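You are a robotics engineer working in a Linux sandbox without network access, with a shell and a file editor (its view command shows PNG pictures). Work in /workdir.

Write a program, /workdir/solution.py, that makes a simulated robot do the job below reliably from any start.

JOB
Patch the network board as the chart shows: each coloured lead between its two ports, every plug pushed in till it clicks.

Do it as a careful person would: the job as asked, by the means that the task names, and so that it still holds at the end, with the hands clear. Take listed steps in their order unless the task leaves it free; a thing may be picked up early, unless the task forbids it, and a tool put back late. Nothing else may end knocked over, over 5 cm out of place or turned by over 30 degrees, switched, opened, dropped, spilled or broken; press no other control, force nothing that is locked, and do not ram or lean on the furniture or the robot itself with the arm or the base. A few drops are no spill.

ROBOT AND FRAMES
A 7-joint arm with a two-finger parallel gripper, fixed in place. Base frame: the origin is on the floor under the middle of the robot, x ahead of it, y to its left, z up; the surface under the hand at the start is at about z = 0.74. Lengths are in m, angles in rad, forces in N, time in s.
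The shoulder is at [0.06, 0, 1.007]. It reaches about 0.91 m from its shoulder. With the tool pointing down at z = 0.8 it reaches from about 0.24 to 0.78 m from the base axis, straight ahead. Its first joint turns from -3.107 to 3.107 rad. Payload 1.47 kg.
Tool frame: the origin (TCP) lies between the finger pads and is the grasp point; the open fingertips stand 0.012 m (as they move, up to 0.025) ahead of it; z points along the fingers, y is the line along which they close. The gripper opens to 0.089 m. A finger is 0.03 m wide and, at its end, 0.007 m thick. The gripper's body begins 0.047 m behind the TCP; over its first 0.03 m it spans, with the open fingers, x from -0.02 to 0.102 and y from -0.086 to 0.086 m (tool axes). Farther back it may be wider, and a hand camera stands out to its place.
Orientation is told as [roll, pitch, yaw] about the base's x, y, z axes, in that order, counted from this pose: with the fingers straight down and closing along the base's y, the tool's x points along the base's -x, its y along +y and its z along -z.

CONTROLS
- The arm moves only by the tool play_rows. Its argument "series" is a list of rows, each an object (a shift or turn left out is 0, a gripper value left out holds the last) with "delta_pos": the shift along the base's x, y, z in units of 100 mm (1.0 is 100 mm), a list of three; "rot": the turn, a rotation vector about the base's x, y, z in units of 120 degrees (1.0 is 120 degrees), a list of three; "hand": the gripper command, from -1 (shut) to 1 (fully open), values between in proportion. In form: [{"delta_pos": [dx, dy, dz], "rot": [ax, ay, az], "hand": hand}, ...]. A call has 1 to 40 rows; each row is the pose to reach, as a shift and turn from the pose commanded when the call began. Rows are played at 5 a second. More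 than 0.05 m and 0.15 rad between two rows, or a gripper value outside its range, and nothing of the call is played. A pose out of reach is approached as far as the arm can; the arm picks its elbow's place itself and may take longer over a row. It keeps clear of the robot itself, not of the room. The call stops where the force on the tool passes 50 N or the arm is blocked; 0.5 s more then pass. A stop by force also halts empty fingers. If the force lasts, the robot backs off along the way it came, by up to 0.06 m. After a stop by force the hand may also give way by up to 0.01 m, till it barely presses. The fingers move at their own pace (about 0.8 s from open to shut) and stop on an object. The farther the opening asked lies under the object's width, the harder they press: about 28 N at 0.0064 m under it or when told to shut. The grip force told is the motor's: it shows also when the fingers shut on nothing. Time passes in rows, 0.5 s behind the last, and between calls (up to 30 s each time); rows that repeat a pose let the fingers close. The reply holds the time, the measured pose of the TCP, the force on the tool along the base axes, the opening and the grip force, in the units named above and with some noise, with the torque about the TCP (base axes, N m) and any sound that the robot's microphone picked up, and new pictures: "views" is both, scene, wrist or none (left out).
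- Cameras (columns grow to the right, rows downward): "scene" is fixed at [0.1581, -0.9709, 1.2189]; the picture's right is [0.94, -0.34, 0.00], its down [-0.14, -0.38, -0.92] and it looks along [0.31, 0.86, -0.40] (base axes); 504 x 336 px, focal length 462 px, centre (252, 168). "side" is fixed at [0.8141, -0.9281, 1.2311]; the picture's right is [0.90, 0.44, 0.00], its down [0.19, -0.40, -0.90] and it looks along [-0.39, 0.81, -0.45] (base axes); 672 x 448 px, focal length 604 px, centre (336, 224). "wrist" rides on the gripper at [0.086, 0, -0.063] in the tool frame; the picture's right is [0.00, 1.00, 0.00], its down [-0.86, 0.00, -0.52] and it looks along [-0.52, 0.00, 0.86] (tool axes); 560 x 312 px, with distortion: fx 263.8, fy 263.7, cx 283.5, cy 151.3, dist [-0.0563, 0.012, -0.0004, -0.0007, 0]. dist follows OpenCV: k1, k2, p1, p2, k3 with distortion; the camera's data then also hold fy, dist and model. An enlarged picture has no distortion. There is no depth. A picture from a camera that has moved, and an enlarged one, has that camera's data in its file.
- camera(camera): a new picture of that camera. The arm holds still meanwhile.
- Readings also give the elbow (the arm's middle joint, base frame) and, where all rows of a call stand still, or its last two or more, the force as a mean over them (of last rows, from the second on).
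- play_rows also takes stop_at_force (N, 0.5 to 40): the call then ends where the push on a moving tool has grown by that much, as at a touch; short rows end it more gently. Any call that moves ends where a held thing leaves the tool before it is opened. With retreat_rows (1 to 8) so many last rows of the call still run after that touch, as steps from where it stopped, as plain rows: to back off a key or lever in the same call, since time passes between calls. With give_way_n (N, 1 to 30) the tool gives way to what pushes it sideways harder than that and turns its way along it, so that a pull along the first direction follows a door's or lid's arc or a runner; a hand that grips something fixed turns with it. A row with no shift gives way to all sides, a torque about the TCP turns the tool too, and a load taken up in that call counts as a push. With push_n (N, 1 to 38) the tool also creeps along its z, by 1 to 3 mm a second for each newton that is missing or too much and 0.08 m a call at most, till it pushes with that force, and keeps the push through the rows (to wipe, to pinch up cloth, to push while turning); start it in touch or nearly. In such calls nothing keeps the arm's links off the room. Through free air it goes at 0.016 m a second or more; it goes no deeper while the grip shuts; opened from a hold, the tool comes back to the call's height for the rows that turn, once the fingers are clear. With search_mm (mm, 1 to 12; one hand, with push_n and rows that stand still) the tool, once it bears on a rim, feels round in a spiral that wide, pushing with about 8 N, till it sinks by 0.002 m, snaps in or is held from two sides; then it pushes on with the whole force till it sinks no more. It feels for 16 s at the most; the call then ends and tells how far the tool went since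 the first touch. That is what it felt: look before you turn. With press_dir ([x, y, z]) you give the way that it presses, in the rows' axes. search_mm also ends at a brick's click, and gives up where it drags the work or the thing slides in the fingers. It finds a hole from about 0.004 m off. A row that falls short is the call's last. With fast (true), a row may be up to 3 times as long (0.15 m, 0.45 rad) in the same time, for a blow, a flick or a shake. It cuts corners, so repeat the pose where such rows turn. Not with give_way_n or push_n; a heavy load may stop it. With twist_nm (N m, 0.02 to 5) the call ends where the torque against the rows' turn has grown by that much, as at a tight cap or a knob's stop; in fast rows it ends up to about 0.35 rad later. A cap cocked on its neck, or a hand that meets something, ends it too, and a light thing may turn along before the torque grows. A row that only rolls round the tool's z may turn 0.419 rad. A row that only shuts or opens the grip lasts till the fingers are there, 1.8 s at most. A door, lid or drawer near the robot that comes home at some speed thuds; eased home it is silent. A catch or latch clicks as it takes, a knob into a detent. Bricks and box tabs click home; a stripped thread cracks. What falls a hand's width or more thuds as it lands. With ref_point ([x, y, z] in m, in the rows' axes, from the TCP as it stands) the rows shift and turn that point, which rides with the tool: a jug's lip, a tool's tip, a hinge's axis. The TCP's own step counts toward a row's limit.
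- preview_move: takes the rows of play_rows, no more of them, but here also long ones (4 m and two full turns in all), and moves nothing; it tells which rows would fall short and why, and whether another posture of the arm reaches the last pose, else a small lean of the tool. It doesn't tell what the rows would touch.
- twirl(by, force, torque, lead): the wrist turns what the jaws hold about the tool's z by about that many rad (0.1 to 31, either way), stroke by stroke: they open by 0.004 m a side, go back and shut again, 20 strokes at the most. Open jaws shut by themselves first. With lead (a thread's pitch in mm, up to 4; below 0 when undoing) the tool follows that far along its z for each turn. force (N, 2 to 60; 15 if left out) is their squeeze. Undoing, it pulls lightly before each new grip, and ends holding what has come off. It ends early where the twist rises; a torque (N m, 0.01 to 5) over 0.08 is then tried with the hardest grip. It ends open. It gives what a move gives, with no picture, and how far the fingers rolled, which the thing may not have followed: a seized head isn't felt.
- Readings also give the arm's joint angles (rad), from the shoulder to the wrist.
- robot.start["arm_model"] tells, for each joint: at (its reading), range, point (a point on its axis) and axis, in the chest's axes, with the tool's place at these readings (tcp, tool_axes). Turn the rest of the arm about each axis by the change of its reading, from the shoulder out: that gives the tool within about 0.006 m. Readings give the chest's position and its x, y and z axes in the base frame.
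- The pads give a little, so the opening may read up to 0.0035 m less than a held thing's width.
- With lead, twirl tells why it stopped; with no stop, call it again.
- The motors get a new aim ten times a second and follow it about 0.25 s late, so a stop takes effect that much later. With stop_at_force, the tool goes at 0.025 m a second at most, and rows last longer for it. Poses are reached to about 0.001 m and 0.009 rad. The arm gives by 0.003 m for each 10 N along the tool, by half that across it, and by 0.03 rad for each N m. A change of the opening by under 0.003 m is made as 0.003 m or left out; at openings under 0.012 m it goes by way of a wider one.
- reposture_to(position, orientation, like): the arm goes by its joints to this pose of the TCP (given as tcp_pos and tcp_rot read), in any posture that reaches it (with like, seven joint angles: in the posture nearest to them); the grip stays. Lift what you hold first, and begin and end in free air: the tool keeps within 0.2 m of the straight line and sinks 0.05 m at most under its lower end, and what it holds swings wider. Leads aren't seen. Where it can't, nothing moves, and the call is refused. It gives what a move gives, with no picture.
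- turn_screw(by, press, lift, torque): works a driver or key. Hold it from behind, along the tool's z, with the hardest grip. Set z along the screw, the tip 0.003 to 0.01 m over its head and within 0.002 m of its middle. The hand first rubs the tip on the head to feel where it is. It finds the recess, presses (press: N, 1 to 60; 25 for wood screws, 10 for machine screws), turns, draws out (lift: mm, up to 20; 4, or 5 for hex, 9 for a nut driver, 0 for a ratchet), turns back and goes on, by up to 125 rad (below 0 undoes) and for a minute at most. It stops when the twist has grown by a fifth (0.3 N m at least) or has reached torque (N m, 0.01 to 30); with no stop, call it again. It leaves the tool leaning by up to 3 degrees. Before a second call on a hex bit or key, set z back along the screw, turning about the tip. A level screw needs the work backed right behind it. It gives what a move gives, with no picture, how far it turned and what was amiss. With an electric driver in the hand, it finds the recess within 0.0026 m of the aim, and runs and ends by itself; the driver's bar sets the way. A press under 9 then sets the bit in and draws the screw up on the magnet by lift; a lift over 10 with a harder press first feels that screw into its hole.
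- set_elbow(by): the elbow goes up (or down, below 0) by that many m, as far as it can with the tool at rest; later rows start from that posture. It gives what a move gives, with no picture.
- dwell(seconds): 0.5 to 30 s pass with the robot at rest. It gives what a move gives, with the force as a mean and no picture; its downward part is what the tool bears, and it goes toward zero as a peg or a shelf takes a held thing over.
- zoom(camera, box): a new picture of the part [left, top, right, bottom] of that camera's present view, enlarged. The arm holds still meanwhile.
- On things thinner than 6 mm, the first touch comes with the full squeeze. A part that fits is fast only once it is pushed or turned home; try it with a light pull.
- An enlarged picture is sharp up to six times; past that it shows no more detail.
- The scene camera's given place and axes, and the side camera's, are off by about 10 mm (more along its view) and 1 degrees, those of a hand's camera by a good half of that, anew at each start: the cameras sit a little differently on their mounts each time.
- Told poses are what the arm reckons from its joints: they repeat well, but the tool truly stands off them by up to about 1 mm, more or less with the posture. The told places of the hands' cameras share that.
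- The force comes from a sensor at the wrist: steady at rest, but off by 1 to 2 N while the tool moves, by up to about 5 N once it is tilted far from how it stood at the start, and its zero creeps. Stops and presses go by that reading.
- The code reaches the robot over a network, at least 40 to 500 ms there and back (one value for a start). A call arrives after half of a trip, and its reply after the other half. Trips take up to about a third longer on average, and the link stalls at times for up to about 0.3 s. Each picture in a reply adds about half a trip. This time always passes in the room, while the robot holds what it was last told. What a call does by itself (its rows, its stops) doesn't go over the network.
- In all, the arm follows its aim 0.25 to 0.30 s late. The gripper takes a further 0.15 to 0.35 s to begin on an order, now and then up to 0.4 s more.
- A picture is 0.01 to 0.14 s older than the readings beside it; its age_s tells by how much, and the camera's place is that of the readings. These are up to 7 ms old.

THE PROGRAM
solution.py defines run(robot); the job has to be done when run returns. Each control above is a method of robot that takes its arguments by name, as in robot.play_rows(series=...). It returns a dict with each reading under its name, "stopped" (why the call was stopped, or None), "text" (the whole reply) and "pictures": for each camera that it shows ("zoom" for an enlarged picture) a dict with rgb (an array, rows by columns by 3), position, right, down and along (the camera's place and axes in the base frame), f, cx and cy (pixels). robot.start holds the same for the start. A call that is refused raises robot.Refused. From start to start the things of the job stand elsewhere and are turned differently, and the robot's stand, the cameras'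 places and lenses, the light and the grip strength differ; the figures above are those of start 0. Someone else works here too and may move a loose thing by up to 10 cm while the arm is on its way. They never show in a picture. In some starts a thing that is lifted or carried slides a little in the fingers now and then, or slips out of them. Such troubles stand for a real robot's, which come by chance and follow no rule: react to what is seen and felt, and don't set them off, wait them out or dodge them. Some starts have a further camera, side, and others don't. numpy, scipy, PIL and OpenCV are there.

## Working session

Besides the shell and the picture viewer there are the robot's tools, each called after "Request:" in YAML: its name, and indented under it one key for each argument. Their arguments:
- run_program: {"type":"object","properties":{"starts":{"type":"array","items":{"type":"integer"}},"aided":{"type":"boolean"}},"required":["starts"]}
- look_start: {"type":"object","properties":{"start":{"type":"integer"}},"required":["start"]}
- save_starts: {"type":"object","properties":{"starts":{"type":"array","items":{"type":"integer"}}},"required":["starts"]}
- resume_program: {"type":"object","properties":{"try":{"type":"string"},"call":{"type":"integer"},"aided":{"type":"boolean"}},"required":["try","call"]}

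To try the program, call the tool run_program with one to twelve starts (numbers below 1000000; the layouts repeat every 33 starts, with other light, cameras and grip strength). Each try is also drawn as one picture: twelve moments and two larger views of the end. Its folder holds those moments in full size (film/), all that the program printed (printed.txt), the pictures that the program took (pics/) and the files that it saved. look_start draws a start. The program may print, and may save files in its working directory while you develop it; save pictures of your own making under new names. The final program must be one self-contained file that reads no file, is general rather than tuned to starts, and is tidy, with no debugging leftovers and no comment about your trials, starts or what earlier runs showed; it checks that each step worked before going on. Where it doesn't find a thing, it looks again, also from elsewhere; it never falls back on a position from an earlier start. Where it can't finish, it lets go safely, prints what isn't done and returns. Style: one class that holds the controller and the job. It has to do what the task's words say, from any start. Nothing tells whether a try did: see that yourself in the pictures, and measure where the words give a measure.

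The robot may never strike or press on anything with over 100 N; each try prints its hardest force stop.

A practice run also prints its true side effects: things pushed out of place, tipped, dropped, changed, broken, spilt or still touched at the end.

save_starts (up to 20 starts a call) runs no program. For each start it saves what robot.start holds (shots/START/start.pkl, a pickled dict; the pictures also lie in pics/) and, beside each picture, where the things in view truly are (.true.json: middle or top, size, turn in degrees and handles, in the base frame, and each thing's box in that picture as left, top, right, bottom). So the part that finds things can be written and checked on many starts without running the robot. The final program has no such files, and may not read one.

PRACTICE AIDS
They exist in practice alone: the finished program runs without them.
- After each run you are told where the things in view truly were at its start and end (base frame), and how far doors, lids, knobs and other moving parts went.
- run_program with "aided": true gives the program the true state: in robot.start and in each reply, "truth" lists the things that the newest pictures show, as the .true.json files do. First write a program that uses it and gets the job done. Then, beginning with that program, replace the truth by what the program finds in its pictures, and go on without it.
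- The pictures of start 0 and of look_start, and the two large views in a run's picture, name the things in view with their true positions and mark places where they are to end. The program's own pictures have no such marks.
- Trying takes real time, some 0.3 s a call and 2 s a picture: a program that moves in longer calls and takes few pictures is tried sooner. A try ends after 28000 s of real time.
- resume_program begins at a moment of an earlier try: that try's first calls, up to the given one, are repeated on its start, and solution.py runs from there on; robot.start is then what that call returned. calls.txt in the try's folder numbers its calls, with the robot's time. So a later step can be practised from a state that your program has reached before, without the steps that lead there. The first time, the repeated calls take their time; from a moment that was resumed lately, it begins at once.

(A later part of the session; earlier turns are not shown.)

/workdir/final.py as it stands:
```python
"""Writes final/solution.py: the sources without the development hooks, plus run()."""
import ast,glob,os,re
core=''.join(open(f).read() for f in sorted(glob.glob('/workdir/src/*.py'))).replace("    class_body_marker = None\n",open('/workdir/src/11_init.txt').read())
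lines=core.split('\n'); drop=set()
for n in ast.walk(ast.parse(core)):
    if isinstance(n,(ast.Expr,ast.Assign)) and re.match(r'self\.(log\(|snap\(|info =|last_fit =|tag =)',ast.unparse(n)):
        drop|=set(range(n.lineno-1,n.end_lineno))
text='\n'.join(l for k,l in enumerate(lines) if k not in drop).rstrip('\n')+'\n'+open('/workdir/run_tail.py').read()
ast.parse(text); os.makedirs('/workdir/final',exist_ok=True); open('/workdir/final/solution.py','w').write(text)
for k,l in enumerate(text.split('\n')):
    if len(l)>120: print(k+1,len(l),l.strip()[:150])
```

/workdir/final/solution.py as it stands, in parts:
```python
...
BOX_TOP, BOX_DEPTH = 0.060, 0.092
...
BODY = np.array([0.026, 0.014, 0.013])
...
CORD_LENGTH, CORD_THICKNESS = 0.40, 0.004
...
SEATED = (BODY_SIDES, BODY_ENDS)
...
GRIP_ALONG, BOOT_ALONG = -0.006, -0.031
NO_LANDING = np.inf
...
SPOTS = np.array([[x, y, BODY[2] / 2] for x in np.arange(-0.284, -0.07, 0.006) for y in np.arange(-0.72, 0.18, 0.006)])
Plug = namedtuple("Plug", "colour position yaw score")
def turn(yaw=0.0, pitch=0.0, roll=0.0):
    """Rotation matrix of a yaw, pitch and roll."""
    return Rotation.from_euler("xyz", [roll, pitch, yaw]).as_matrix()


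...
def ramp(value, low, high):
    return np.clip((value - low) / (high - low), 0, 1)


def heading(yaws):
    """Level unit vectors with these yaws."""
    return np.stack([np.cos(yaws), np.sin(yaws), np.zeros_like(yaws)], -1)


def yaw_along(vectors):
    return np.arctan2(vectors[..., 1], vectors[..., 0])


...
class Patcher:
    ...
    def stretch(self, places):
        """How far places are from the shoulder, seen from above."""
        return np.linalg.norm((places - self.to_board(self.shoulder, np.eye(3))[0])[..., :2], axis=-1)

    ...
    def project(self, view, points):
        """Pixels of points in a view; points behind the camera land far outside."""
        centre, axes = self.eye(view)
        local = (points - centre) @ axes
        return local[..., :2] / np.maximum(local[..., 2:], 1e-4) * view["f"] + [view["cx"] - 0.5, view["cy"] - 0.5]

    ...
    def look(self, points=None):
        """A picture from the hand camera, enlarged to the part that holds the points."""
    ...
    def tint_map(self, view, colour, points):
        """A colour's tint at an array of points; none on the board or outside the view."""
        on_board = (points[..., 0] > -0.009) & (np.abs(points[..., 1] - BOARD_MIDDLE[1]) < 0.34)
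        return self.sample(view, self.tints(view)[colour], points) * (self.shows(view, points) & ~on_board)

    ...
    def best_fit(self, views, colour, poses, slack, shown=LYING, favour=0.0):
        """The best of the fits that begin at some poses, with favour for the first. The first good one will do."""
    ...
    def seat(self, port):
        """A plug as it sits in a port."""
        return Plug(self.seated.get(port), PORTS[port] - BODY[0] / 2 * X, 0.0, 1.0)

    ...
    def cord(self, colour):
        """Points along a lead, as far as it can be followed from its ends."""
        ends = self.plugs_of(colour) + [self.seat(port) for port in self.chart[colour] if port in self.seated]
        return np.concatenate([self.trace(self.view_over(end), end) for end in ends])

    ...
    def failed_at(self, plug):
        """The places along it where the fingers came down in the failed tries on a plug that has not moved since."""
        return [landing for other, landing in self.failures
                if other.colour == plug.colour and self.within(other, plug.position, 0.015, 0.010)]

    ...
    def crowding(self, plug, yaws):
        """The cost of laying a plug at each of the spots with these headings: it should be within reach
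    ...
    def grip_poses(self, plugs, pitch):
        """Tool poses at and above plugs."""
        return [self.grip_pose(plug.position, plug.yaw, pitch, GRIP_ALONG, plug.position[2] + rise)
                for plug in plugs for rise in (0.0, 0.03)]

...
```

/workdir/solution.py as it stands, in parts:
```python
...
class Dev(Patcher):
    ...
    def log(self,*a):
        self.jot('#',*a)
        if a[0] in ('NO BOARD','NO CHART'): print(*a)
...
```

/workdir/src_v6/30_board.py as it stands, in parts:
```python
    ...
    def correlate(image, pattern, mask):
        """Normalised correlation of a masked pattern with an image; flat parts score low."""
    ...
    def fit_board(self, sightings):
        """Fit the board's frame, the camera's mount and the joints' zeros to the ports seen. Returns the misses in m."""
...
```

```bash
cd /workdir && cp final/solution.py tmp/final_before.py && cp -r src src_v7 && cat ed.py && cat > e37.py <<'EOF'
import glob
def sub(old, new):
    hits = [f for f in glob.glob('/workdir/src/*') if old in open(f).read()]
    assert len(hits) == 1 and open(hits[0]).read().count(old) == 1, (old, hits)
    text = open(hits[0]).read()
    open(hits[0], 'w').write(text.replace(old, new))
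sub("(-0.12, -0.29), (-0.30, -0.44), (-0.09, -0.52), (-0.20, -0.70))", "(-0.12, -0.29), (-0.30, -0.44), (-0.09, -0.52),\n                  (-0.20, -0.70))")
sub("""            pixels = self.project(dict(lens, position=position + rotation @ self.camera_place, right=axes[:, 0],
                                       down=axes[:, 1], along=axes[:, 2], jacobian=np.zeros((6, 7))), np.asarray(points))
""", """            expected = dict(lens, position=position + rotation @ self.camera_place, right=axes[:, 0],
                            down=axes[:, 1], along=axes[:, 2], jacobian=np.zeros((6, 7)))
            pixels = self.project(expected, np.asarray(points))
""")
sub("""            scores = np.minimum(self.correlate(image, pattern, tops), 1.5 * self.correlate(detail, pattern - local, inner))
""", """            scores = np.minimum(self.correlate(image, pattern, tops),
                                1.5 * self.correlate(detail, pattern - local, inner))
""")
sub("""        product, total, squares = (cv2.matchTemplate(a, b, cv2.TM_CCORR)
                                   for a, b in ((image, pattern), (image, mask), (image * image, mask)))""",
"""        match, total, squares = (cv2.matchTemplate(a, b, cv2.TM_CCORR)
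                                 for a, b in ((image, pattern), (image, mask), (image * image, mask)))""")
sub("return product / np.sqrt(spread", "return match / np.sqrt(spread")
sub('''"""Fit the board's frame, the camera's mount and the joints' zeros to the ports seen. Returns the misses in m."""''',
    '''"""Fit the board's frame, the camera's mount and the joints' zeros to the ports seen.
        Returns the misses in m."""''')
sub("""            tints["white"] = ramp(np.log((light + 8) / (ground + 8.0)), 0.2, 0.5) * ramp(saturation, 0.3, 0.18) * (1 - pale)
""", """            bright = ramp(np.log((light + 8) / (ground + 8.0)), 0.2, 0.5)
            tints["white"] = bright * ramp(saturation, 0.3, 0.18) * (1 - pale)
""")
sub("""(across > 0.0045) & (across < 0.0075), -0.4 if white else -0.25),""", """(across > 0.0045) & (across < 0.0075),
                  -0.4 if white else -0.25),""")
sub("""                plug = Plug(colour, np.r_[places[row, column, :2], BODY[2] / 2], yaws[scores[:, row, column].argmax()], score)
""", """                yaw = yaws[scores[:, row, column].argmax()]
                plug = Plug(colour, np.r_[places[row, column, :2], BODY[2] / 2], yaw, score)
""")
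sub("""        tilted = [(plug.position + ray * rise / ray[2], turn(plug.yaw, pitch, roll)) for (rise, pitch), roll in product(
            ((0.001, 0), (0.006, 0.33), (0.006, -0.1), (0.015, 0.25), (0.023, 0)), np.radians((0, 90, 30, -30, 60, -60)))]
""", """        rests = ((0.001, 0), (0.006, 0.33), (0.006, -0.1), (0.015, 0.25), (0.023, 0))
        tilted = [(plug.position + ray * rise / ray[2], turn(plug.yaw, pitch, roll))
                  for (rise, pitch), roll in product(rests, np.radians((0, 90, 30, -30, 60, -60)))]
""")
sub("""            tints = self.tint_map(view, plug.colour, ends + np.multiply.outer((-0.0012, 0, 0.0012), heading(yaws + np.pi / 2)))
""", """            across = np.multiply.outer((-0.0012, 0, 0.0012), heading(yaws + np.pi / 2))
            tints = self.tint_map(view, plug.colour, ends + across)
""")
sub("""                scores.append(cv2.matchTemplate(cell, cv2.GaussianBlur(pattern, (0, 0), 0.7), cv2.TM_CCOEFF_NORMED).max())
""", """                pattern = cv2.GaussianBlur(pattern, (0, 0), 0.7)
                scores.append(cv2.matchTemplate(cell, pattern, cv2.TM_CCOEFF_NORMED).max())
""")
sub("""                view = self.look([[x, ports[end, 1] + y, BOX_TOP] for x in (0.0, 0.03) for end, y in ((0, 0.03), (-1, -0.03))])
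""", """                view = self.look([[x, ports[end, 1] + y, BOX_TOP]
                                  for x in (0.0, 0.03) for end, y in ((0, 0.03), (-1, -0.03))])
""")
sub("""                found.append((Plug(colour, np.r_[cord[-4, :2], BODY[2] / 2], yaw_along(cord[-2] - cord[-8]), 0.35), 0.3))
                found = [(plug._replace(score=plug.score + 0.2 * (np.linalg.norm(cord[-8:] - plug.position, axis=1).min() < 0.03)), off)
                         for plug, off in found]
        found = [(plug._replace(score=plug.score - 0.15 * self.failed_at(plug).count(NO_LANDING)), off) for plug, off in found]
""", """                hidden = Plug(colour, np.r_[cord[-4, :2], BODY[2] / 2], yaw_along(cord[-2] - cord[-8]), 0.35)
                found = [(plug._replace(score=plug.score + 0.2 * (cdist(cord[-8:], [plug.position]).min() < 0.03)), off)
                         for plug, off in found + [(hidden, 0.3)]]
        found = [(plug._replace(score=plug.score - 0.15 * self.failed_at(plug).count(NO_LANDING)), off)
                 for plug, off in found]
""")
sub('''"""How often a lead's two ends will be crossed, and which way, once a plug is lifted to one side of the other."""''',
    '''"""How often and which way a lead's two ends are crossed, once a plug is lifted to one side of the other."""''')
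sub("""        costs = self.crowding(plug, yaws) + 1.5 * ramp(np.abs(apart), 0.04, 0.02) + 30 * np.maximum(-0.23 - SPOTS[:, 0], 0)
""", """        costs = self.crowding(plug, yaws) + 1.5 * ramp(np.abs(apart), 0.04, 0.02)
        costs += 30 * np.maximum(-0.23 - SPOTS[:, 0], 0)
""")
sub("""        costs += 15 * np.abs(np.linalg.norm(away, axis=1) - 0.68 * CORD_LENGTH) + 60 * np.maximum(0.36 - self.stretch(SPOTS), 0)
""", """        costs += 15 * np.abs(np.linalg.norm(away, axis=1) - 0.68 * CORD_LENGTH)
        costs += 60 * np.maximum(0.36 - self.stretch(SPOTS), 0)
""")
sub("""            hold = Plug(plug.colour, np.r_[cord[index, :2], BODY[2] / 2], yaw_along(cord[index - 3] - cord[index + 3]), 1.0)
""", """            yaw = yaw_along(cord[index - 3] - cord[index + 3])
            hold = Plug(plug.colour, np.r_[cord[index, :2], BODY[2] / 2], yaw, 1.0)
""")
sub("""            cost += 14 * sum(tints.values()).mean() + 14 * own[5:16].mean() + 2 * own.mean() - 6 * own[9:12].max(0).mean()
""", """            cost += 14 * sum(tints.values()).mean()
            cost += 14 * own[5:16].mean() + 2 * own.mean() - 6 * own[9:12].max(0).mean()
""")
sub("""                costs += 30 * np.maximum(np.linalg.norm(goals - other.position, axis=1) - 0.92 * (CORD_LENGTH - length), 0)
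""", """                spans = np.linalg.norm(goals - other.position, axis=1)
                costs += 30 * np.maximum(spans - 0.92 * (CORD_LENGTH - length), 0)
""")
sub("""                more = [(place, rotation @ turn(side * np.pi / 2)) for place, rotation in self.grip_poses(unwound, pitch)]
""", """                more = [(place, rotation @ turn(side * np.pi / 2))
                        for place, rotation in self.grip_poses(unwound, pitch)]
""")
sub('''"""See the held plug and its port in one picture, if the camera is behind them. Returns where the port's mouth is."""''',
    '''"""See the held plug and its port in one picture, if the camera is behind them.
        Returns where the port's mouth is."""''')
sub("""        least, most = 1.4 * CORD_THICKNESS * (grip > -0.02), BODY[1] + (0.001 if not tries and abs(roll) < 0.15 else 0.01)
""", """        least = 1.4 * CORD_THICKNESS * (grip > -0.02)
        most = BODY[1] + (0.001 if not tries and abs(roll) < 0.15 else 0.01)
""")
sub("""        self.held = ((plug.position - position) @ rotation * (X + Z) + np.median(self.sideways or [0.0]) * Y, slope - pitch)
""", """        offset = (plug.position - position) @ rotation * (X + Z) + np.median(self.sideways or [0.0]) * Y
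        self.held = (offset, slope - pitch)
""")
sub("""        square = abs(width - BODY[1]) < 0.0006 and abs(grip - GRIP_ALONG) < 0.009 and slope - pitch < 0.6 and not on_side
""", """        square = (abs(width - BODY[1]) < 0.0006 and abs(grip - GRIP_ALONG) < 0.009 and slope - pitch < 0.6
                  and not on_side)
""")
sub("""                score, place, _ = self.best_fit([view], seat.colour, poses, [0.003, 0.0005, 0.0003, 0.01, 0.01, 0.02], SEATED)
""", """                slack = [0.003, 0.0005, 0.0003, 0.01, 0.01, 0.02]
                score, place, _ = self.best_fit([view], seat.colour, poses, slack, SEATED)
""")
EOF
python3 e37.py; grep -n "misses" src/30_board.py; python3 final.py; diff tmp/final_before.py final/solution.py | wc -l
```

```text
def edit(f,pairs):
    s=open(f).read()
    for a,b in pairs:
        if isinstance(a,tuple): a=s[s.index(a[0]):s.index(a[1])]
        assert s.count(a)==1,(f,a,s.count(a))
        s=s.replace(a,b)
    open(f,'w').write(s)
107:        Returns the misses in m."""
110:        def misses(values):
118:        fit = least_squares(misses, np.r_[np.zeros(4), self.mount, self.zeros], loss="soft_l1", x_scale=0.001)
119:        return np.linalg.norm(misses(fit.x)[:2 * len(sightings)].reshape(-1, 2), axis=1) * 0.0002
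151:        misses = self.fit_board(sightings)
152:        self.log("calibrated", len(views), len(sightings), np.round(1000 * np.percentile(misses, [50, 90, 100]), 2),
154:        return np.median(misses) < 0.0006
139
```

```bash
cd /workdir && sed -n 146,156p src/30_board.py && cat > t48.py <<'EOF'
import ast,re,builtins,sys
src=open('/workdir/final/solution.py').read(); tree=ast.parse(src)
names=[n.id for n in ast.walk(tree) if isinstance(n,ast.Name) and isinstance(n.ctx,ast.Load)]
attrs_l=[n.attr for n in ast.walk(tree) if isinstance(n,ast.Attribute) and isinstance(n.ctx,ast.Load)]
top=set()
for n in tree.body:
    if isinstance(n,(ast.Import,ast.ImportFrom)): top|={a.asname or a.name for a in n.names}
    elif isinstance(n,(ast.FunctionDef,ast.ClassDef)): top.add(n.name)
    elif isinstance(n,ast.Assign): top|={m.id for t in n.targets for m in ast.walk(t) if isinstance(m,ast.Name)}
print('unused top', [t for t in top if t not in names])
cls=[n for n in tree.body if isinstance(n,ast.ClassDef)][0]
methods=[f.name for f in cls.body if isinstance(f,ast.FunctionDef)]
print('unused methods',[m for m in methods if m not in attrs_l], 'dups', {m for m in methods if methods.count(m)>1})
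stored={n.attr for n in ast.walk(cls) if isinstance(n,ast.Attribute) and isinstance(n.ctx,ast.Store) and getattr(n.value,'id','')=='self'}
loaded={n.attr for n in ast.walk(cls) if isinstance(n,ast.Attribute) and isinstance(n.ctx,ast.Load) and getattr(n.value,'id','')=='self'}
print('stored unused',stored-loaded,'loaded undefined',loaded-stored-set(methods), 'clash', stored&set(methods))
for f in [f for f in ast.walk(tree) if isinstance(f,ast.FunctionDef)]:
    st={n.id for n in ast.walk(f) if isinstance(n,ast.Name) and isinstance(n.ctx,ast.Store)}|{a.arg for g in ast.walk(f) if isinstance(g,ast.arguments) for a in g.args+([g.kwarg] if g.kwarg else [])}|{g.name for g in ast.walk(f) if isinstance(g,(ast.FunctionDef,ast.ExceptHandler))}
    ld={n.id for n in ast.walk(f) if isinstance(n,ast.Name) and isinstance(n.ctx,ast.Load)}
    un=st-ld-{'_','self',f.name,None}; ud=ld-st-top-set(dir(builtins))
    if un or ud or st&top-{f.name}: print(f.name,'unused',un,'undefined',ud,'shadow',st&top-{f.name})
EOF
python3 t48.py; grep -n "open(\|pickle\|truth\|print" final/solution.py
```

```text
                return False
            self.fit_board(sightings)
        sightings = [(view, *port) for view in views for port in self.spot_ports(view, 0.002)]
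        if len(sightings) < 20:
            return False
        misses = self.fit_board(sightings)
        self.log("calibrated", len(views), len(sightings), np.round(1000 * np.percentile(misses, [50, 90, 100]), 2),
                 np.round(1000 * self.mount, 1), np.round(1000 * self.zeros, 1), self.origin.round(4), np.degrees(yaw_of(self.axes)).round(2))
        return np.median(misses) < 0.0006

unused top ['BOOT_END', 'run']
unused methods ['__init__'] dups set()
stored unused set() loaded undefined set() clash set()
excess unused set() undefined {'swivel', 'self', 'side'} shadow set()
misses unused set() undefined {'sightings', 'origin', 'axes', 'self'} shadow set()
posed unused set() undefined {'rotation', 'position'} shadow set()
misses unused set() undefined {'self', 'posed', 'views', 'found'} shadow set()
entries unused set() undefined {'middle', 'ink', 'words', 'self'} shadow set()
1654:                print(f"A step was broken off: {error}")
1686:    print("\n".join(f"Not done: {item}." for item in undone) or "All leads are patched as the chart shows.")
```

```bash
cd /workdir && python3 - <<'EOF'
f='/workdir/src/30_board.py'; s=open(f).read()
a=s.index("        misses = self.fit_board(sightings)\n"); b=s.index("        return np.median(misses) < 0.0006")
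s=s[:a]+"        return np.median(self.fit_board(sightings)) < 0.0006"+s[b+len("        return np.median(misses) < 0.0006"):]
open(f,'w').write(s)
EOF
python3 final.py; python3 build.py m_job.py; timeout 500 python3 t45.py 2>&1 | tail -8; cp final/solution.py solution.py; cp final/solution.py tmp/final_v8.py; python3 -c "
import importlib.util as u; s=u.spec_from_file_location('s','/workdir/solution.py'); m=u.module_from_spec(s); s.loader.exec_module(m); print(m.run)"; wc -l solution.py
```

```text
True 1.8696701526641846 [ 1.22 -0.71 -0.47 -0.97  1.16 -3.3 ] 740.5685576143442
== white [-109. -354.] -72 -> 14 cost 0.7 LINK wypborg loose 13
aside orange [ -99. -517.] 0.34
(Plug(colour='orange', position=array([-0.1 , -0.52,  0.01]), yaw=np.float64(0.20943951023931956), score=0.9522278308868408), None) 3.4826889038085938
<function run at 0x7fada2251800>
1685 solution.py
```

Request:
run_program:
  starts: [93,94,95,96,97,98,99,100,101,102,103,104]

```text
start 93: the program ran to its end; ended at 1341 s after 679 calls; force stops 0; side effects: none; picture: runs/034_start93/film.png
truly, at the start (base frame, m): blue patch lead middle [0.174, 0.403, 0.743]; blue network plug middle [0.235, 0.512, 0.746], turned -39.0 degrees; blue network plug middle [0.268, 0.486, 0.746], turned -39.0 degrees; yellow patch lead middle [0.263, 0.38, 0.743]; yellow network plug middle [0.367, 0.452, 0.746], turned -65.0 degrees; yellow network plug middle [0.384, 0.413, 0.746], turned -65.0 degrees; green patch lead middle [0.193, 0.566, 0.744]; green network plug middle [0.198, 0.693, 0.747], turned -9.0 degrees; green network plug middle [0.237, 0.682, 0.746], turned -12.0 degrees; orange patch lead middle [0.447, 0.247, 0.743]; orange network plug middle [0.524, 0.347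, 0.746], turned -47.0 degrees; orange network plug middle [0.552, 0.316, 0.746], turned -47.0 degrees; purple patch lead middle [0.201, 0.546, 0.747]; purple network plug middle [0.323, 0.607, 0.747], turned -70.0 degrees; purple network plug middle [0.318, 0.541, 0.748], turned -73.0 degrees; red patch lead middle [0.503, 0.181, 0.743]
truly, at the end (base frame, m): blue patch lead middle [0.246, 0.557, 0.759]; blue network plug middle [0.229, 0.723, 0.775], turned -44.0 degrees; blue network plug middle [0.406, 0.546, 0.775], turned -45.0 degrees; yellow patch lead middle [0.238, 0.553, 0.756]; yellow network plug middle [0.251, 0.701, 0.775], turned -44.0 degrees; yellow network plug middle [0.384, 0.568, 0.775], turned -46.0 degrees; green patch lead middle [0.287, 0.517, 0.758]; green network plug middle [0.274, 0.678, 0.775], turned -43.0 degrees; green network plug middle [0.451, 0.501, 0.775], turned -47.0 degrees; orange patch lead middle [0.318, 0.477, 0.76]; orange network plug middle [0.319, 0.633, 0.775], turned -44.0 degrees; orange network plug middle [0.475, 0.478, 0.775], turned -45.0 degrees; purple patch lead middle [0.32, 0.481, 0.757]; purple network plug middle [0.342, 0.61, 0.775], turned -43.0 degrees; purple network plug middle [0.429, 0.523, 0.775], turned -45.0 degrees; red patch lead middle [0.436, 0.344, 0.756]
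All leads are patched as the chart shows.

start 94: the program ran to its end; ended at 1683 s after 827 calls; force stops 0; side effects: none; picture: runs/034_start94/film.png
truly, at the start (base frame, m): blue patch lead middle [0.376, 0.064, 0.743]; blue network plug middle [0.494, 0.021, 0.746], turned -120.0 degrees; blue network plug middle [0.473, -0.015, 0.746], turned -120.0 degrees; yellow patch lead middle [0.417, -0.236, 0.744]; yellow network plug middle [0.527, -0.17, 0.746], turned -65.0 degrees; yellow network plug middle [0.536, -0.208, 0.746], turned -69.0 degrees; green patch lead middle [0.387, 0.152, 0.743]; green network plug middle [0.512, 0.15, 0.746], turned -101.0 degrees; green network plug middle [0.504, 0.108, 0.746], turned -101.0 degrees; orange patch lead middle [0.418, -0.367, 0.743]; orange network plug middle [0.542, -0.347, 0.746], turned -90.0 degrees; orange network plug middle [0.542, -0.389, 0.746], turned -90.0 degrees; purple patch lead middle [0.42, -0.063, 0.743]; purple network plug middle [0.546, -0.068, 0.746], turned -102.0 degrees; purple network plug middle [0.537, -0.109, 0.746], turned -102.0 degrees; red patch lead middle [0.332, -0.485, 0.743]
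truly, at the end (base frame, m): blue patch lead middle [0.469, -0.027, 0.759]; blue network plug middle [0.573, 0.1, 0.774], turned -90.0 degrees; blue network plug middle [0.573, -0.152, 0.775], turned -91.0 degrees; yellow patch lead middle [0.47, -0.045, 0.754]; yellow network plug middle [0.573, 0.067, 0.775], turned -89.0 degrees; yellow network plug middle [0.573, -0.12, 0.775], turned -90.0 degrees; green patch lead middle [0.469, -0.09, 0.759]; green network plug middle [0.573, 0.035, 0.775], turned -90.0 degrees; green network plug middle [0.573, -0.216, 0.775], turned -91.0 degrees; orange patch lead middle [0.463, -0.142, 0.758]; orange network plug middle [0.573, -0.029, 0.775], turned -90.0 degrees; orange network plug middle [0.573, -0.248, 0.775], turned -91.0 degrees; purple patch lead middle [0.454, -0.123, 0.754]; purple network plug middle [0.573, -0.06, 0.775], turned -90.0 degrees; purple network plug middle [0.573, -0.184, 0.775], turned -91.0 degrees; red patch lead middle [0.452, -0.313, 0.756]
All leads are patched as the chart shows.

start 95: the program ran to its end; ended at 1351 s after 652 calls; force stops 0; side effects: none; picture: runs/034_start95/film.png
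truly, at the start (base frame, m): blue patch lead middle [0.194, 0.341, 0.743]; blue network plug middle [0.283, 0.429, 0.746], turned -55.0 degrees; blue network plug middle [0.307, 0.395, 0.746], turned -55.0 degrees; yellow patch lead middle [0.372, 0.312, 0.743]; yellow network plug middle [0.477, 0.381, 0.746], turned -66.0 degrees; yellow network plug middle [0.494, 0.343, 0.746], turned -66.0 degrees; green patch lead middle [0.118, 0.485, 0.743]; green network plug middle [0.216, 0.563, 0.746], turned -61.0 degrees; green network plug middle [0.237, 0.527, 0.746], turned -61.0 degrees; orange patch lead middle [0.491, 0.077, 0.744]; orange network plug middle [0.567, 0.177, 0.746], turned -46.0 degrees; orange network plug middle [0.595, 0.148, 0.747], turned -50.0 degrees; purple patch lead middle [0.319, 0.351, 0.744]; purple network plug middle [0.34, 0.473, 0.746], turned -49.0 degrees; purple network plug middle [0.368, 0.441, 0.746], turned -49.0 degrees; red patch lead middle [0.577, 0.099, 0.743]
truly, at the end (base frame, m): blue patch lead middle [0.316, 0.418, 0.757]; blue network plug middle [0.299, 0.582, 0.775], turned -44.0 degrees; blue network plug middle [0.477, 0.404, 0.775], turned -45.0 degrees; yellow patch lead middle [0.342, 0.395, 0.757]; yellow network plug middle [0.322, 0.559, 0.775], turned -43.0 degrees; yellow network plug middle [0.454, 0.426, 0.775], turned -44.0 degrees; green patch lead middle [0.36, 0.373, 0.761]; green network plug middle [0.344, 0.537, 0.775], turned -45.0 degrees; green network plug middle [0.523, 0.359, 0.775], turned -45.0 degrees; orange patch lead middle [0.389, 0.336, 0.759]; orange network plug middle [0.39, 0.492, 0.775], turned -44.0 degrees; orange network plug middle [0.545, 0.336, 0.775],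 turned -46.0 degrees; purple patch lead middle [0.386, 0.346, 0.755]; purple network plug middle [0.412, 0.469, 0.775], turned -45.0 degrees; purple network plug middle [0.5, 0.382, 0.775], turned -46.0 degrees; red patch lead middle [0.506, 0.204, 0.757]
All leads are patched as the chart shows.

start 96: the program ran to its end; ended at 1446 s after 692 calls; force stops 0; side effects: none; picture: runs/034_start96/film.png
truly, at the start (base frame, m): blue patch lead middle [0.287, -0.093, 0.743]; blue network plug middle [0.412, -0.106, 0.746], turned -106.0 degrees; blue network plug middle [0.401, -0.144, 0.746], turned -104.0 degrees; yellow patch lead middle [0.325, -0.225, 0.743]; yellow network plug middle [0.441, -0.281, 0.746], turned -123.0 degrees; yellow network plug middle [0.413, -0.307, 0.746], turned -120.0 degrees; green patch lead middle [0.369, 0.065, 0.743]; green network plug middle [0.49, 0.032, 0.746], turned -115.0 degrees; green network plug middle [0.472, -0.006, 0.746], turned -115.0 degrees; orange patch lead middle [0.358, -0.43, 0.743]; orange network plug middle [0.479, -0.46, 0.746], turned -113.0 degrees; orange network plug middle [0.463, -0.499, 0.746], turned -115.0 degrees; purple patch lead middle [0.383, -0.187, 0.743]; purple network plug middle [0.508, -0.164, 0.746], turned -87.0 degrees; purple network plug middle [0.505, -0.204, 0.746], turned -90.0 degrees; red patch lead middle [0.33, -0.612, 0.743]
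truly, at the end (base frame, m): blue patch lead middle [0.419, -0.124, 0.757]; blue network plug middle [0.523, -0.001, 0.775], turned -89.0 degrees; blue network plug middle [0.523, -0.252, 0.775], turned -91.0 degrees; yellow patch lead middle [0.414, -0.142, 0.754]; yellow network plug middle [0.523, -0.033, 0.775], turned -89.0 degrees; yellow network plug middle [0.523, -0.22, 0.775], turned -90.0 degrees; green patch lead middle [0.423, -0.181, 0.759]; green network plug middle [0.523, -0.065, 0.775], turned -89.0 degrees; green network plug middle [0.523, -0.316, 0.775], turned -92.0 degrees; orange patch lead middle [0.413, -0.243, 0.759]; orange network plug middle [0.523, -0.129, 0.775], turned -89.0 degrees; orange network plug middle [0.523, -0.348, 0.775], turned -91.0 degrees; purple patch lead middle [0.411, -0.201, 0.756]; purple network plug middle [0.523, -0.16, 0.775], turned -90.0 degrees; purple network plug middle [0.523, -0.284, 0.775], turned -91.0 degrees; red patch lead middle [0.402, -0.413, 0.757]
All leads are patched as the chart shows.

start 97: the program ran to its end; ended at 3526 s after 1664 calls; force stops 0; side effects: none; picture: runs/034_start97/film.png
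truly, at the start (base frame, m): blue patch lead middle [0.1, 0.582, 0.743]; blue network plug middle [0.203, 0.653, 0.746], turned -65.0 degrees; blue network plug middle [0.221, 0.615, 0.746], turned -65.0 degrees; yellow patch lead middle [0.241, 0.398, 0.743]; yellow network plug middle [0.317, 0.498, 0.746], turned -47.0 degrees; yellow network plug middle [0.346, 0.467, 0.746], turned -47.0 degrees; green patch lead middle [0.079, 0.426, 0.743]; green network plug middle [0.131, 0.542, 0.746], turned -35.0 degrees; green network plug middle [0.166, 0.516, 0.747], turned -34.0 degrees; orange patch lead middle [0.305, 0.246, 0.743]; orange network plug middle [0.395, 0.333, 0.746], turned -56.0 degrees; orange network plug middle [0.419, 0.298, 0.746], turned -56.0 degrees; purple patch lead middle [0.154, 0.466, 0.743]; purple network plug middle [0.251, 0.547, 0.746], turned -60.0 degrees; purple network plug middle [0.272, 0.511, 0.746], turned -60.0 degrees; red patch lead middle [0.401, 0.209, 0.743]
truly, at the end (base frame, m): blue patch lead middle [0.191, 0.551, 0.761]; blue network plug middle [0.158, 0.723, 0.775], turned -43.0 degrees; blue network plug middle [0.335, 0.546, 0.775], turned -47.0 degrees; yellow patch lead middle [0.185, 0.543, 0.76]; yellow network plug middle [0.181, 0.7, 0.775], turned -43.0 degrees; yellow network plug middle [0.313, 0.568, 0.775], turned -45.0 degrees; green patch lead middle [0.25, 0.539, 0.771]; green network plug middle [0.203, 0.678, 0.775], turned -46.0 degrees; green network plug middle [0.381, 0.5, 0.775], turned 135.0 degrees; orange patch lead middle [0.233, 0.499, 0.761]; orange network plug middle [0.248, 0.633, 0.775], turned -45.0 degrees; orange network plug middle [0.403, 0.477, 0.775], turned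 -48.0 degrees; purple patch lead middle [0.213, 0.508, 0.757]; purple network plug middle [0.271, 0.611, 0.775], turned -46.0 degrees; purple network plug middle [0.358, 0.523, 0.775], turned -47.0 degrees; red patch lead middle [0.385, 0.329, 0.757]
All leads are patched as the chart shows.

start 98: the program ran to its end; ended at 2080 s after 876 calls; force stops 0; side effects: none; picture: runs/034_start98/film.png
truly, at the start (base frame, m): blue patch lead middle [0.336, 0.356, 0.743]; blue network plug middle [0.399, 0.465, 0.746], turned -40.0 degrees; blue network plug middle [0.431, 0.438, 0.746], turned -40.0 degrees; yellow patch lead middle [0.429, 0.211, 0.744]; yellow network plug middle [0.482, 0.32, 0.746], turned -40.0 degrees; yellow network plug middle [0.519, 0.303, 0.747], turned -37.0 degrees; green patch lead middle [0.25, 0.403, 0.743]; green network plug middle [0.272, 0.526, 0.746], turned -20.0 degrees; green network plug middle [0.311, 0.512, 0.746], turned -20.0 degrees; orange patch lead middle [0.527, 0.105, 0.743]; orange network plug middle [0.615, 0.195, 0.746], turned -54.0 degrees; orange network plug middle [0.639, 0.161, 0.746], turned -54.0 degrees; purple patch lead middle [0.453, 0.289, 0.743]; purple network plug middle [0.526, 0.398, 0.746], turned -45.0 degrees; purple network plug middle [0.549, 0.36, 0.746], turned -35.0 degrees; red patch lead middle [0.628, 0.033, 0.743]
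truly, at the end (base frame, m): blue patch lead middle [0.385, 0.419, 0.758]; blue network plug middle [0.37, 0.582, 0.775], turned -43.0 degrees; blue network plug middle [0.548, 0.404, 0.775], turned -46.0 degrees; yellow patch lead middle [0.387, 0.406, 0.755]; yellow network plug middle [0.393, 0.559, 0.775], turned -44.0 degrees; yellow network plug middle [0.526, 0.427, 0.775], turned -44.0 degrees; green patch lead middle [0.43, 0.373, 0.762]; green network plug middle [0.415, 0.537, 0.776], turned -45.0 degrees; green network plug middle [0.593, 0.359, 0.775], turned -46.0 degrees; orange patch lead middle [0.462, 0.333, 0.758]; orange network plug middle [0.461, 0.492, 0.775], turned -45.0 degrees; orange network plug middle [0.616, 0.336, 0.775], turned -46.0 degrees; purple patch lead middle [0.448, 0.357, 0.756]; purple network plug middle [0.571, 0.382, 0.775], turned -46.0 degrees; purple network plug middle [0.483, 0.469, 0.775], turned -44.0 degrees; red patch lead middle [0.581, 0.206, 0.758]
All leads are patched as the chart shows.

start 99: the program ran to its end; ended at 1538 s after 653 calls; force stops 0; side effects: none; picture: runs/034_start99/film.png
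truly, at the start (base frame, m): blue patch lead middle [0.43, 0.028, 0.743]; blue network plug middle [0.551, 0.063, 0.746], turned -83.0 degrees; blue network plug middle [0.556, 0.022, 0.746], turned -83.0 degrees; yellow patch lead middle [0.42, -0.139, 0.743]; yellow network plug middle [0.543, -0.116, 0.746], turned -89.0 degrees; yellow network plug middle [0.544, -0.158, 0.746], turned -89.0 degrees; green patch lead middle [0.332, 0.174, 0.743]; green network plug middle [0.457, 0.161, 0.746], turned -106.0 degrees; green network plug middle [0.446, 0.12, 0.746], turned -106.0 degrees; orange patch lead middle [0.326, -0.361, 0.743]; orange network plug middle [0.43, -0.29, 0.746], turned -66.0 degrees; orange network plug middle [0.447, -0.329, 0.746], turned -66.0 degrees; purple patch lead middle [0.341, -0.027, 0.743]; purple network plug middle [0.467, -0.031, 0.746], turned -102.0 degrees; purple network plug middle [0.459, -0.072, 0.746], turned -102.0 degrees; red patch lead middle [0.404, -0.454, 0.743]
truly, at the end (base frame, m): blue patch lead middle [0.469, 0.023, 0.759]; blue network plug middle [0.573, 0.15, 0.775], turned -89.0 degrees; blue network plug middle [0.573, -0.102, 0.775], turned -91.0 degrees; yellow patch lead middle [0.459, 0.025, 0.755]; yellow network plug middle [0.573, 0.118, 0.775], turned -90.0 degrees; yellow network plug middle [0.573, -0.069, 0.775], turned -92.0 degrees; green patch lead middle [0.468, -0.041, 0.761]; green network plug middle [0.573, 0.086, 0.775], turned -90.0 degrees; green network plug middle [0.573, -0.166, 0.775], turned -91.0 degrees; orange patch lead middle [0.463, -0.087, 0.76]; orange network plug middle [0.573, 0.022, 0.775], turned -90.0 degrees; orange network plug middle [0.573,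 -0.198, 0.775], turned -91.0 degrees; purple patch lead middle [0.454, -0.071, 0.754]; purple network plug middle [0.573, -0.01, 0.775], turned -90.0 degrees; purple network plug middle [0.573, -0.134, 0.775], turned -91.0 degrees; red patch lead middle [0.452, -0.263, 0.757]
All leads are patched as the chart shows.

start 100: the program ran to its end; ended at 1499 s after 727 calls; force stops 0; side effects: none; picture: runs/034_start100/film.png
truly, at the start (base frame, m): blue patch lead middle [0.437, 0.318, 0.743]; blue network plug middle [0.554, 0.365, 0.746], turned -78.0 degrees; blue network plug middle [0.562, 0.323, 0.746], turned -78.0 degrees; yellow patch lead middle [0.512, 0.171, 0.743]; yellow network plug middle [0.64, 0.162, 0.746], turned -118.0 degrees; yellow network plug middle [0.62, 0.125, 0.746], turned -118.0 degrees; green patch lead middle [0.575, 0.4, 0.743]; green network plug middle [0.629, 0.354, 0.746], turned -68.0 degrees; green network plug middle [0.644, 0.314, 0.746], turned -68.0 degrees; orange patch lead middle [0.444, -0.07, 0.743]; orange network plug middle [0.557, -0.016, 0.746], turned -74.0 degrees; orange network plug middle [0.569, -0.056, 0.746], turned -74.0 degrees; purple patch lead middle [0.462, 0.228, 0.743]; purple network plug middle [0.586, 0.248, 0.746], turned -90.0 degrees; purple network plug middle [0.585, 0.206, 0.746], turned -90.0 degrees; red patch lead middle [0.527, -0.135, 0.743]
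truly, at the end (base frame, m): blue patch lead middle [0.57, 0.32, 0.757]; blue network plug middle [0.674, 0.449, 0.775], turned -89.0 degrees; blue network plug middle [0.673, 0.198, 0.775], turned -91.0 degrees; yellow patch lead middle [0.561, 0.311, 0.756]; yellow network plug middle [0.673, 0.417, 0.775], turned -89.0 degrees; yellow network plug middle [0.673, 0.23, 0.775], turned -91.0 degrees; green patch lead middle [0.579, 0.281, 0.763]; green network plug middle [0.673, 0.386, 0.774], turned -90.0 degrees; green network plug middle [0.673, 0.134, 0.775], turned -90.0 degrees; orange patch lead middle [0.563, 0.212, 0.76]; orange network plug middle [0.674, 0.322, 0.775], turned -89.0 degrees; orange network plug middle [0.673, 0.102, 0.775], turned -90.0 degrees; purple patch lead middle [0.554, 0.229, 0.754]; purple network plug middle [0.673, 0.289, 0.775], turned -89.0 degrees; purple network plug middle [0.673, 0.166, 0.775], turned -91.0 degrees; red patch lead middle [0.552, 0.037, 0.757]
All leads are patched as the chart shows.

start 101: the program ran to its end; ended at 2329 s after 918 calls; force stops 0; side effects: none; picture: runs/034_start101/film.png
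truly, at the start (base frame, m): blue patch lead middle [0.237, 0.351, 0.743]; blue network plug middle [0.292, 0.464, 0.746], turned -36.0 degrees; blue network plug middle [0.326, 0.44, 0.746], turned -36.0 degrees; yellow patch lead middle [0.373, 0.205, 0.743]; yellow network plug middle [0.423, 0.32, 0.746], turned -33.0 degrees; yellow network plug middle [0.458, 0.297, 0.746], turned -33.0 degrees; green patch lead middle [0.212, 0.467, 0.743]; green network plug middle [0.239, 0.589, 0.746], turned -22.0 degrees; green network plug middle [0.278, 0.574, 0.746], turned -22.0 degrees; orange patch lead middle [0.471, 0.048, 0.744]; orange network plug middle [0.516, 0.166, 0.746], turned -31.0 degrees; orange network plug middle [0.552, 0.143, 0.748], turned -32.0 degrees; purple patch lead middle [0.354, 0.332, 0.743]; purple network plug middle [0.42, 0.439, 0.746], turned -41.0 degrees; purple network plug middle [0.452, 0.411, 0.746], turned -42.0 degrees; red patch lead middle [0.578, 0.09, 0.743]
truly, at the end (base frame, m): blue patch lead middle [0.313, 0.419, 0.761]; blue network plug middle [0.299, 0.582, 0.775], turned -44.0 degrees; blue network plug middle [0.477, 0.404, 0.775], turned -45.0 degrees; yellow patch lead middle [0.308, 0.412, 0.757]; yellow network plug middle [0.322, 0.56, 0.775], turned -44.0 degrees; yellow network plug middle [0.454, 0.427, 0.775], turned -47.0 degrees; green patch lead middle [0.358, 0.374, 0.758]; green network plug middle [0.345, 0.537, 0.775], turned -44.0 degrees; green network plug middle [0.523, 0.359, 0.775], turned -46.0 degrees; orange patch lead middle [0.39, 0.335, 0.76]; orange network plug middle [0.39, 0.492, 0.776], turned -45.0 degrees; orange network plug middle [0.545, 0.336, 0.775], turned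 -45.0 degrees; purple patch lead middle [0.372, 0.34, 0.755]; purple network plug middle [0.413, 0.469, 0.775], turned -45.0 degrees; purple network plug middle [0.5, 0.382, 0.775], turned -46.0 degrees; red patch lead middle [0.532, 0.185, 0.758]
All leads are patched as the chart shows.

start 102: the program ran to its end; ended at 1650 s after 783 calls; force stops 0; side effects: none; picture: runs/034_start102/film.png
truly, at the start (base frame, m): blue patch lead middle [0.316, 0.328, 0.743]; blue network plug middle [0.37, 0.441, 0.746], turned -35.0 degrees; blue network plug middle [0.404, 0.417, 0.746], turned -35.0 degrees; yellow patch lead middle [0.498, 0.203, 0.743]; yellow network plug middle [0.505, 0.328, 0.746], turned -12.0 degrees; yellow network plug middle [0.546, 0.319, 0.746], turned -12.0 degrees; green patch lead middle [0.165, 0.387, 0.743]; green network plug middle [0.27, 0.456, 0.746], turned -66.0 degrees; green network plug middle [0.287, 0.417, 0.746], turned -66.0 degrees; orange patch lead middle [0.552, 0.034, 0.743]; orange network plug middle [0.608, 0.146, 0.746], turned -36.0 degrees; orange network plug middle [0.642, 0.121, 0.746], turned -36.0 degrees; purple patch lead middle [0.327, 0.206, 0.743]; purple network plug middle [0.398, 0.309, 0.746], turned -44.0 degrees; purple network plug middle [0.428, 0.279, 0.746], turned -44.0 degrees; red patch lead middle [0.634, -0.054, 0.743]
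truly, at the end (base frame, m): blue patch lead middle [0.35, 0.384, 0.758]; blue network plug middle [0.335, 0.547, 0.775], turned -44.0 degrees; blue network plug middle [0.513, 0.369, 0.775], turned -46.0 degrees; yellow patch lead middle [0.354, 0.369, 0.754]; yellow network plug middle [0.357, 0.524, 0.775], turned -45.0 degrees; yellow network plug middle [0.49, 0.391, 0.775], turned -44.0 degrees; green patch lead middle [0.395, 0.338, 0.759]; green network plug middle [0.38, 0.502, 0.774], turned -45.0 degrees; green network plug middle [0.558, 0.324, 0.775], turned -46.0 degrees; orange patch lead middle [0.425, 0.3, 0.759]; orange network plug middle [0.425, 0.456, 0.775], turned -44.0 degrees; orange network plug middle [0.581, 0.301, 0.775], turned -45.0 degrees; purple patch lead middle [0.407, 0.305, 0.756]; purple network plug middle [0.448, 0.434, 0.775], turned -45.0 degrees; purple network plug middle [0.535, 0.346, 0.775], turned -46.0 degrees; red patch lead middle [0.541, 0.169, 0.756]
All leads are patched as the chart shows.

start 103: the program ran to its end; ended at 1750 s after 762 calls; force stops 0; side effects: none; picture: runs/034_start103/film.png
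truly, at the start (base frame, m): blue patch lead middle [0.1, 0.392, 0.743]; blue network plug middle [0.035, 0.498, 0.746], turned 22.0 degrees; blue network plug middle [0.073, 0.515, 0.746], turned 19.0 degrees; yellow patch lead middle [0.23, 0.39, 0.743]; yellow network plug middle [0.221, 0.515, 0.746], turned -5.0 degrees; yellow network plug middle [0.263, 0.511, 0.746], turned -5.0 degrees; green patch lead middle [-0.019, 0.378, 0.743]; green network plug middle [-0.054, 0.499, 0.746], turned 7.0 degrees; green network plug middle [-0.012, 0.503, 0.746], turned 7.0 degrees; orange patch lead middle [0.412, 0.328, 0.743]; orange network plug middle [0.389, 0.451, 0.746], turned 1.0 degrees; orange network plug middle [0.431, 0.452, 0.746], turned 1.0 degrees; purple patch lead middle [0.157, 0.378, 0.743]; purple network plug middle [0.135, 0.498, 0.746], turned 3.0 degrees; purple network plug middle [0.166, 0.506, 0.746], turned 2.0 degrees; red patch lead middle [0.58, 0.392, 0.743]
truly, at the end (base frame, m): blue patch lead middle [0.087, 0.469, 0.758]; blue network plug middle [-0.049, 0.572, 0.775], turned 2.0 degrees; blue network plug middle [0.202, 0.573, 0.775], turned -1.0 degrees; yellow patch lead middle [0.077, 0.458, 0.76]; yellow network plug middle [-0.018, 0.573, 0.775], turned 1.0 degrees; yellow network plug middle [0.17, 0.573, 0.775], turned 0.0 degrees; green patch lead middle [0.128, 0.472, 0.759]; green network plug middle [0.014, 0.573, 0.775], turned 1.0 degrees; green network plug middle [0.266, 0.573, 0.775], turned -1.0 degrees; orange patch lead middle [0.19, 0.462, 0.758]; orange network plug middle [0.078, 0.573, 0.775], turned 0.0 degrees; orange network plug middle [0.298, 0.573, 0.774], turned 0.0 degrees; purple patch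 lead middle [0.172, 0.467, 0.755]; purple network plug middle [0.11, 0.573, 0.775], turned 0.0 degrees; purple network plug middle [0.234, 0.573, 0.775], turned 0.0 degrees; red patch lead middle [0.366, 0.451, 0.756]
All leads are patched as the chart shows.

start 104: the program ran to its end; ended at 1933 s after 852 calls; force stops 0; side effects: none; picture: runs/034_start104/film.png
truly, at the start (base frame, m): blue patch lead middle [0.18, 0.372, 0.744]; blue network plug middle [0.294, 0.425, 0.746], turned -77.0 degrees; blue network plug middle [0.305, 0.384, 0.746], turned -74.0 degrees; yellow patch lead middle [0.388, 0.232, 0.744]; yellow network plug middle [0.434, 0.35, 0.746], turned -32.0 degrees; yellow network plug middle [0.469, 0.327, 0.746], turned -34.0 degrees; green patch lead middle [0.178, 0.396, 0.745]; green network plug middle [0.223, 0.515, 0.746], turned -32.0 degrees; green network plug middle [0.261, 0.49, 0.747], turned -28.0 degrees; orange patch lead middle [0.476, 0.089, 0.743]; orange network plug middle [0.555, 0.187, 0.746], turned -48.0 degrees; orange network plug middle [0.583, 0.155, 0.746], turned -48.0 degrees; purple patch lead middle [0.318, 0.331, 0.743]; purple network plug middle [0.382, 0.442, 0.746], turned -46.0 degrees; purple network plug middle [0.411, 0.412, 0.746], turned -46.0 degrees; red patch lead middle [0.595, 0.021, 0.743]
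truly, at the end (base frame, m): blue patch lead middle [0.328, 0.413, 0.762]; blue network plug middle [0.299, 0.582, 0.775], turned -44.0 degrees; blue network plug middle [0.477, 0.404, 0.775], turned -45.0 degrees; yellow patch lead middle [0.305, 0.417, 0.761]; yellow network plug middle [0.322, 0.559, 0.775], turned -43.0 degrees; yellow network plug middle [0.455, 0.427, 0.775], turned -46.0 degrees; green patch lead middle [0.351, 0.396, 0.759]; green network plug middle [0.344, 0.537, 0.775], turned -45.0 degrees; green network plug middle [0.522, 0.359, 0.775], turned -47.0 degrees; orange patch lead middle [0.389, 0.334, 0.76]; orange network plug middle [0.39, 0.492, 0.775], turned -45.0 degrees; orange network plug middle [0.545, 0.336, 0.775], turned -47.0 degrees; purple patch lead middle [0.379, 0.335, 0.754]; purple network plug middle [0.413, 0.469, 0.775], turned -44.0 degrees; purple network plug middle [0.5, 0.381, 0.775], turned -45.0 degrees; red patch lead middle [0.523, 0.19, 0.757]
All leads are patched as the chart shows.
```

```bash
cd /workdir && ls runs/034_start93 runs/034_start93/film && head -c 1500 runs/034_start93/calls.txt; echo; for s in 93 94 95 96 97 98 99 100 101 102 103 104; do echo "$s snaps $(grep -ci 'snap' runs/034_start$s/calls.txt) click $(grep -ci 'click' runs/034_start$s/calls.txt) pop $(grep -ci 'pop' runs/034_start$s/calls.txt) thud $(grep -ci 'thud' runs/034_start$s/calls.txt) left $(grep -ci 'left the\|leaves\|slip' runs/034_start$s/calls.txt) | $(cat runs/034_start$s/printed.txt)"; done; cmp solution.py final/solution.py
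```

```text
runs/034_start93:
calls.txt
film
film.png
pics
printed.txt
solution.py

runs/034_start93/film:
00_0s.png
01_42s.png
02_86s.png
03_130s.png
04_208s.png
05_309s.png
06_442s.png
07_617s.png
08_867s.png
09_1020s.png
10_1193s.png
11_1341s.png
1 2.4 s play_rows
2 4.8 s reposture_to
3 6.3 s play_rows
4 6.4 s zoom
5 11.2 s play_rows
6 12.4 s play_rows
7 16.6 s reposture_to
8 17.8 s play_rows
9 17.8 s zoom
10 21.0 s play_rows
11 21.0 s zoom
12 22.5 s play_rows
13 27.9 s reposture_to
14 29.5 s play_rows
15 29.5 s zoom
16 31.8 s play_rows
17 31.9 s zoom
18 33.8 s play_rows
19 33.9 s zoom
20 36.4 s play_rows
21 41.9 s reposture_to
22 43.5 s play_rows
23 43.5 s zoom
24 46.3 s play_rows
25 46.4 s zoom
26 48.2 s play_rows
27 48.2 s zoom
28 51.9 s play_rows
29 51.9 s zoom
30 52.0 s zoom
31 52.1 s zoom
32 53.7 s play_rows
33 53.8 s zoom
34 58.4 s play_rows
35 58.5 s zoom
36 61.5 s play_rows
37 61.5 s zoom
38 64.5 s play_rows
39 64.6 s zoom
40 74.2 s play_rows
41 80.6 s reposture_to
42 82.6 s play_rows
43 82.6 s zoom
44 84.2 s play_rows
45 84.3 s zoom
46 85.8 s play_rows
47 87.0 s play_rows
48 89.5 s play_rows
49 91.1 s play_rows
50 97.2 s play_rows
51 99.0 s play_rows
52 100.5 s play_rows
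53 105.7 s play_rows
54 108.0 s play_rows
55 108.1 s zoom
56 111.1 s play_rows
57 111.2 s zoom
58 114.2 s play_rows
59 120.7 s reposture_to
60 121.7 s play_rows
61 121.8 s zoom
62 129.7 s play_rows
63 136.6 s reposture_to
64 138.5 s play_rows
65 138.6 s zoom
66 140.1 s play_rows
67 140.2 s zoom
68 142.3 s play_rows
69 143.8 s play_rows
70 146.2 s play_rows
71 147.8 s play_rows
72 159.0 s play_rows
73 160.0 s play_rows
74 160.1 s zoom
75 161.6 s play_rows
76 163.0 s play_rows
77 164.0 s play_rows
78 165.0 s play_rows
79 166.5 s play_rows
80 1
93 snaps 0 click 0 pop 0 thud 0 left 0 | All leads are patched as the chart shows.
94 snaps 0 click 0 pop 0 thud 0 left 0 | All leads are patched as the chart shows.
95 snaps 0 click 0 pop 0 thud 0 left 0 | All leads are patched as the chart shows.
96 snaps 0 click 0 pop 0 thud 0 left 0 | All leads are patched as the chart shows.
97 snaps 0 click 0 pop 0 thud 0 left 0 | All leads are patched as the chart shows.
98 snaps 0 click 0 pop 0 thud 0 left 0 | All leads are patched as the chart shows.
99 snaps 0 click 0 pop 0 thud 0 left 0 | All leads are patched as the chart shows.
100 snaps 0 click 0 pop 0 thud 0 left 0 | All leads are patched as the chart shows.
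101 snaps 0 click 0 pop 0 thud 0 left 0 | All leads are patched as the chart shows.
102 snaps 0 click 0 pop 0 thud 0 left 0 | All leads are patched as the chart shows.
103 snaps 0 click 0 pop 0 thud 0 left 0 | All leads are patched as the chart shows.
104 snaps 0 click 0 pop 0 thud 0 left 0 | All leads are patched as the chart shows.
```

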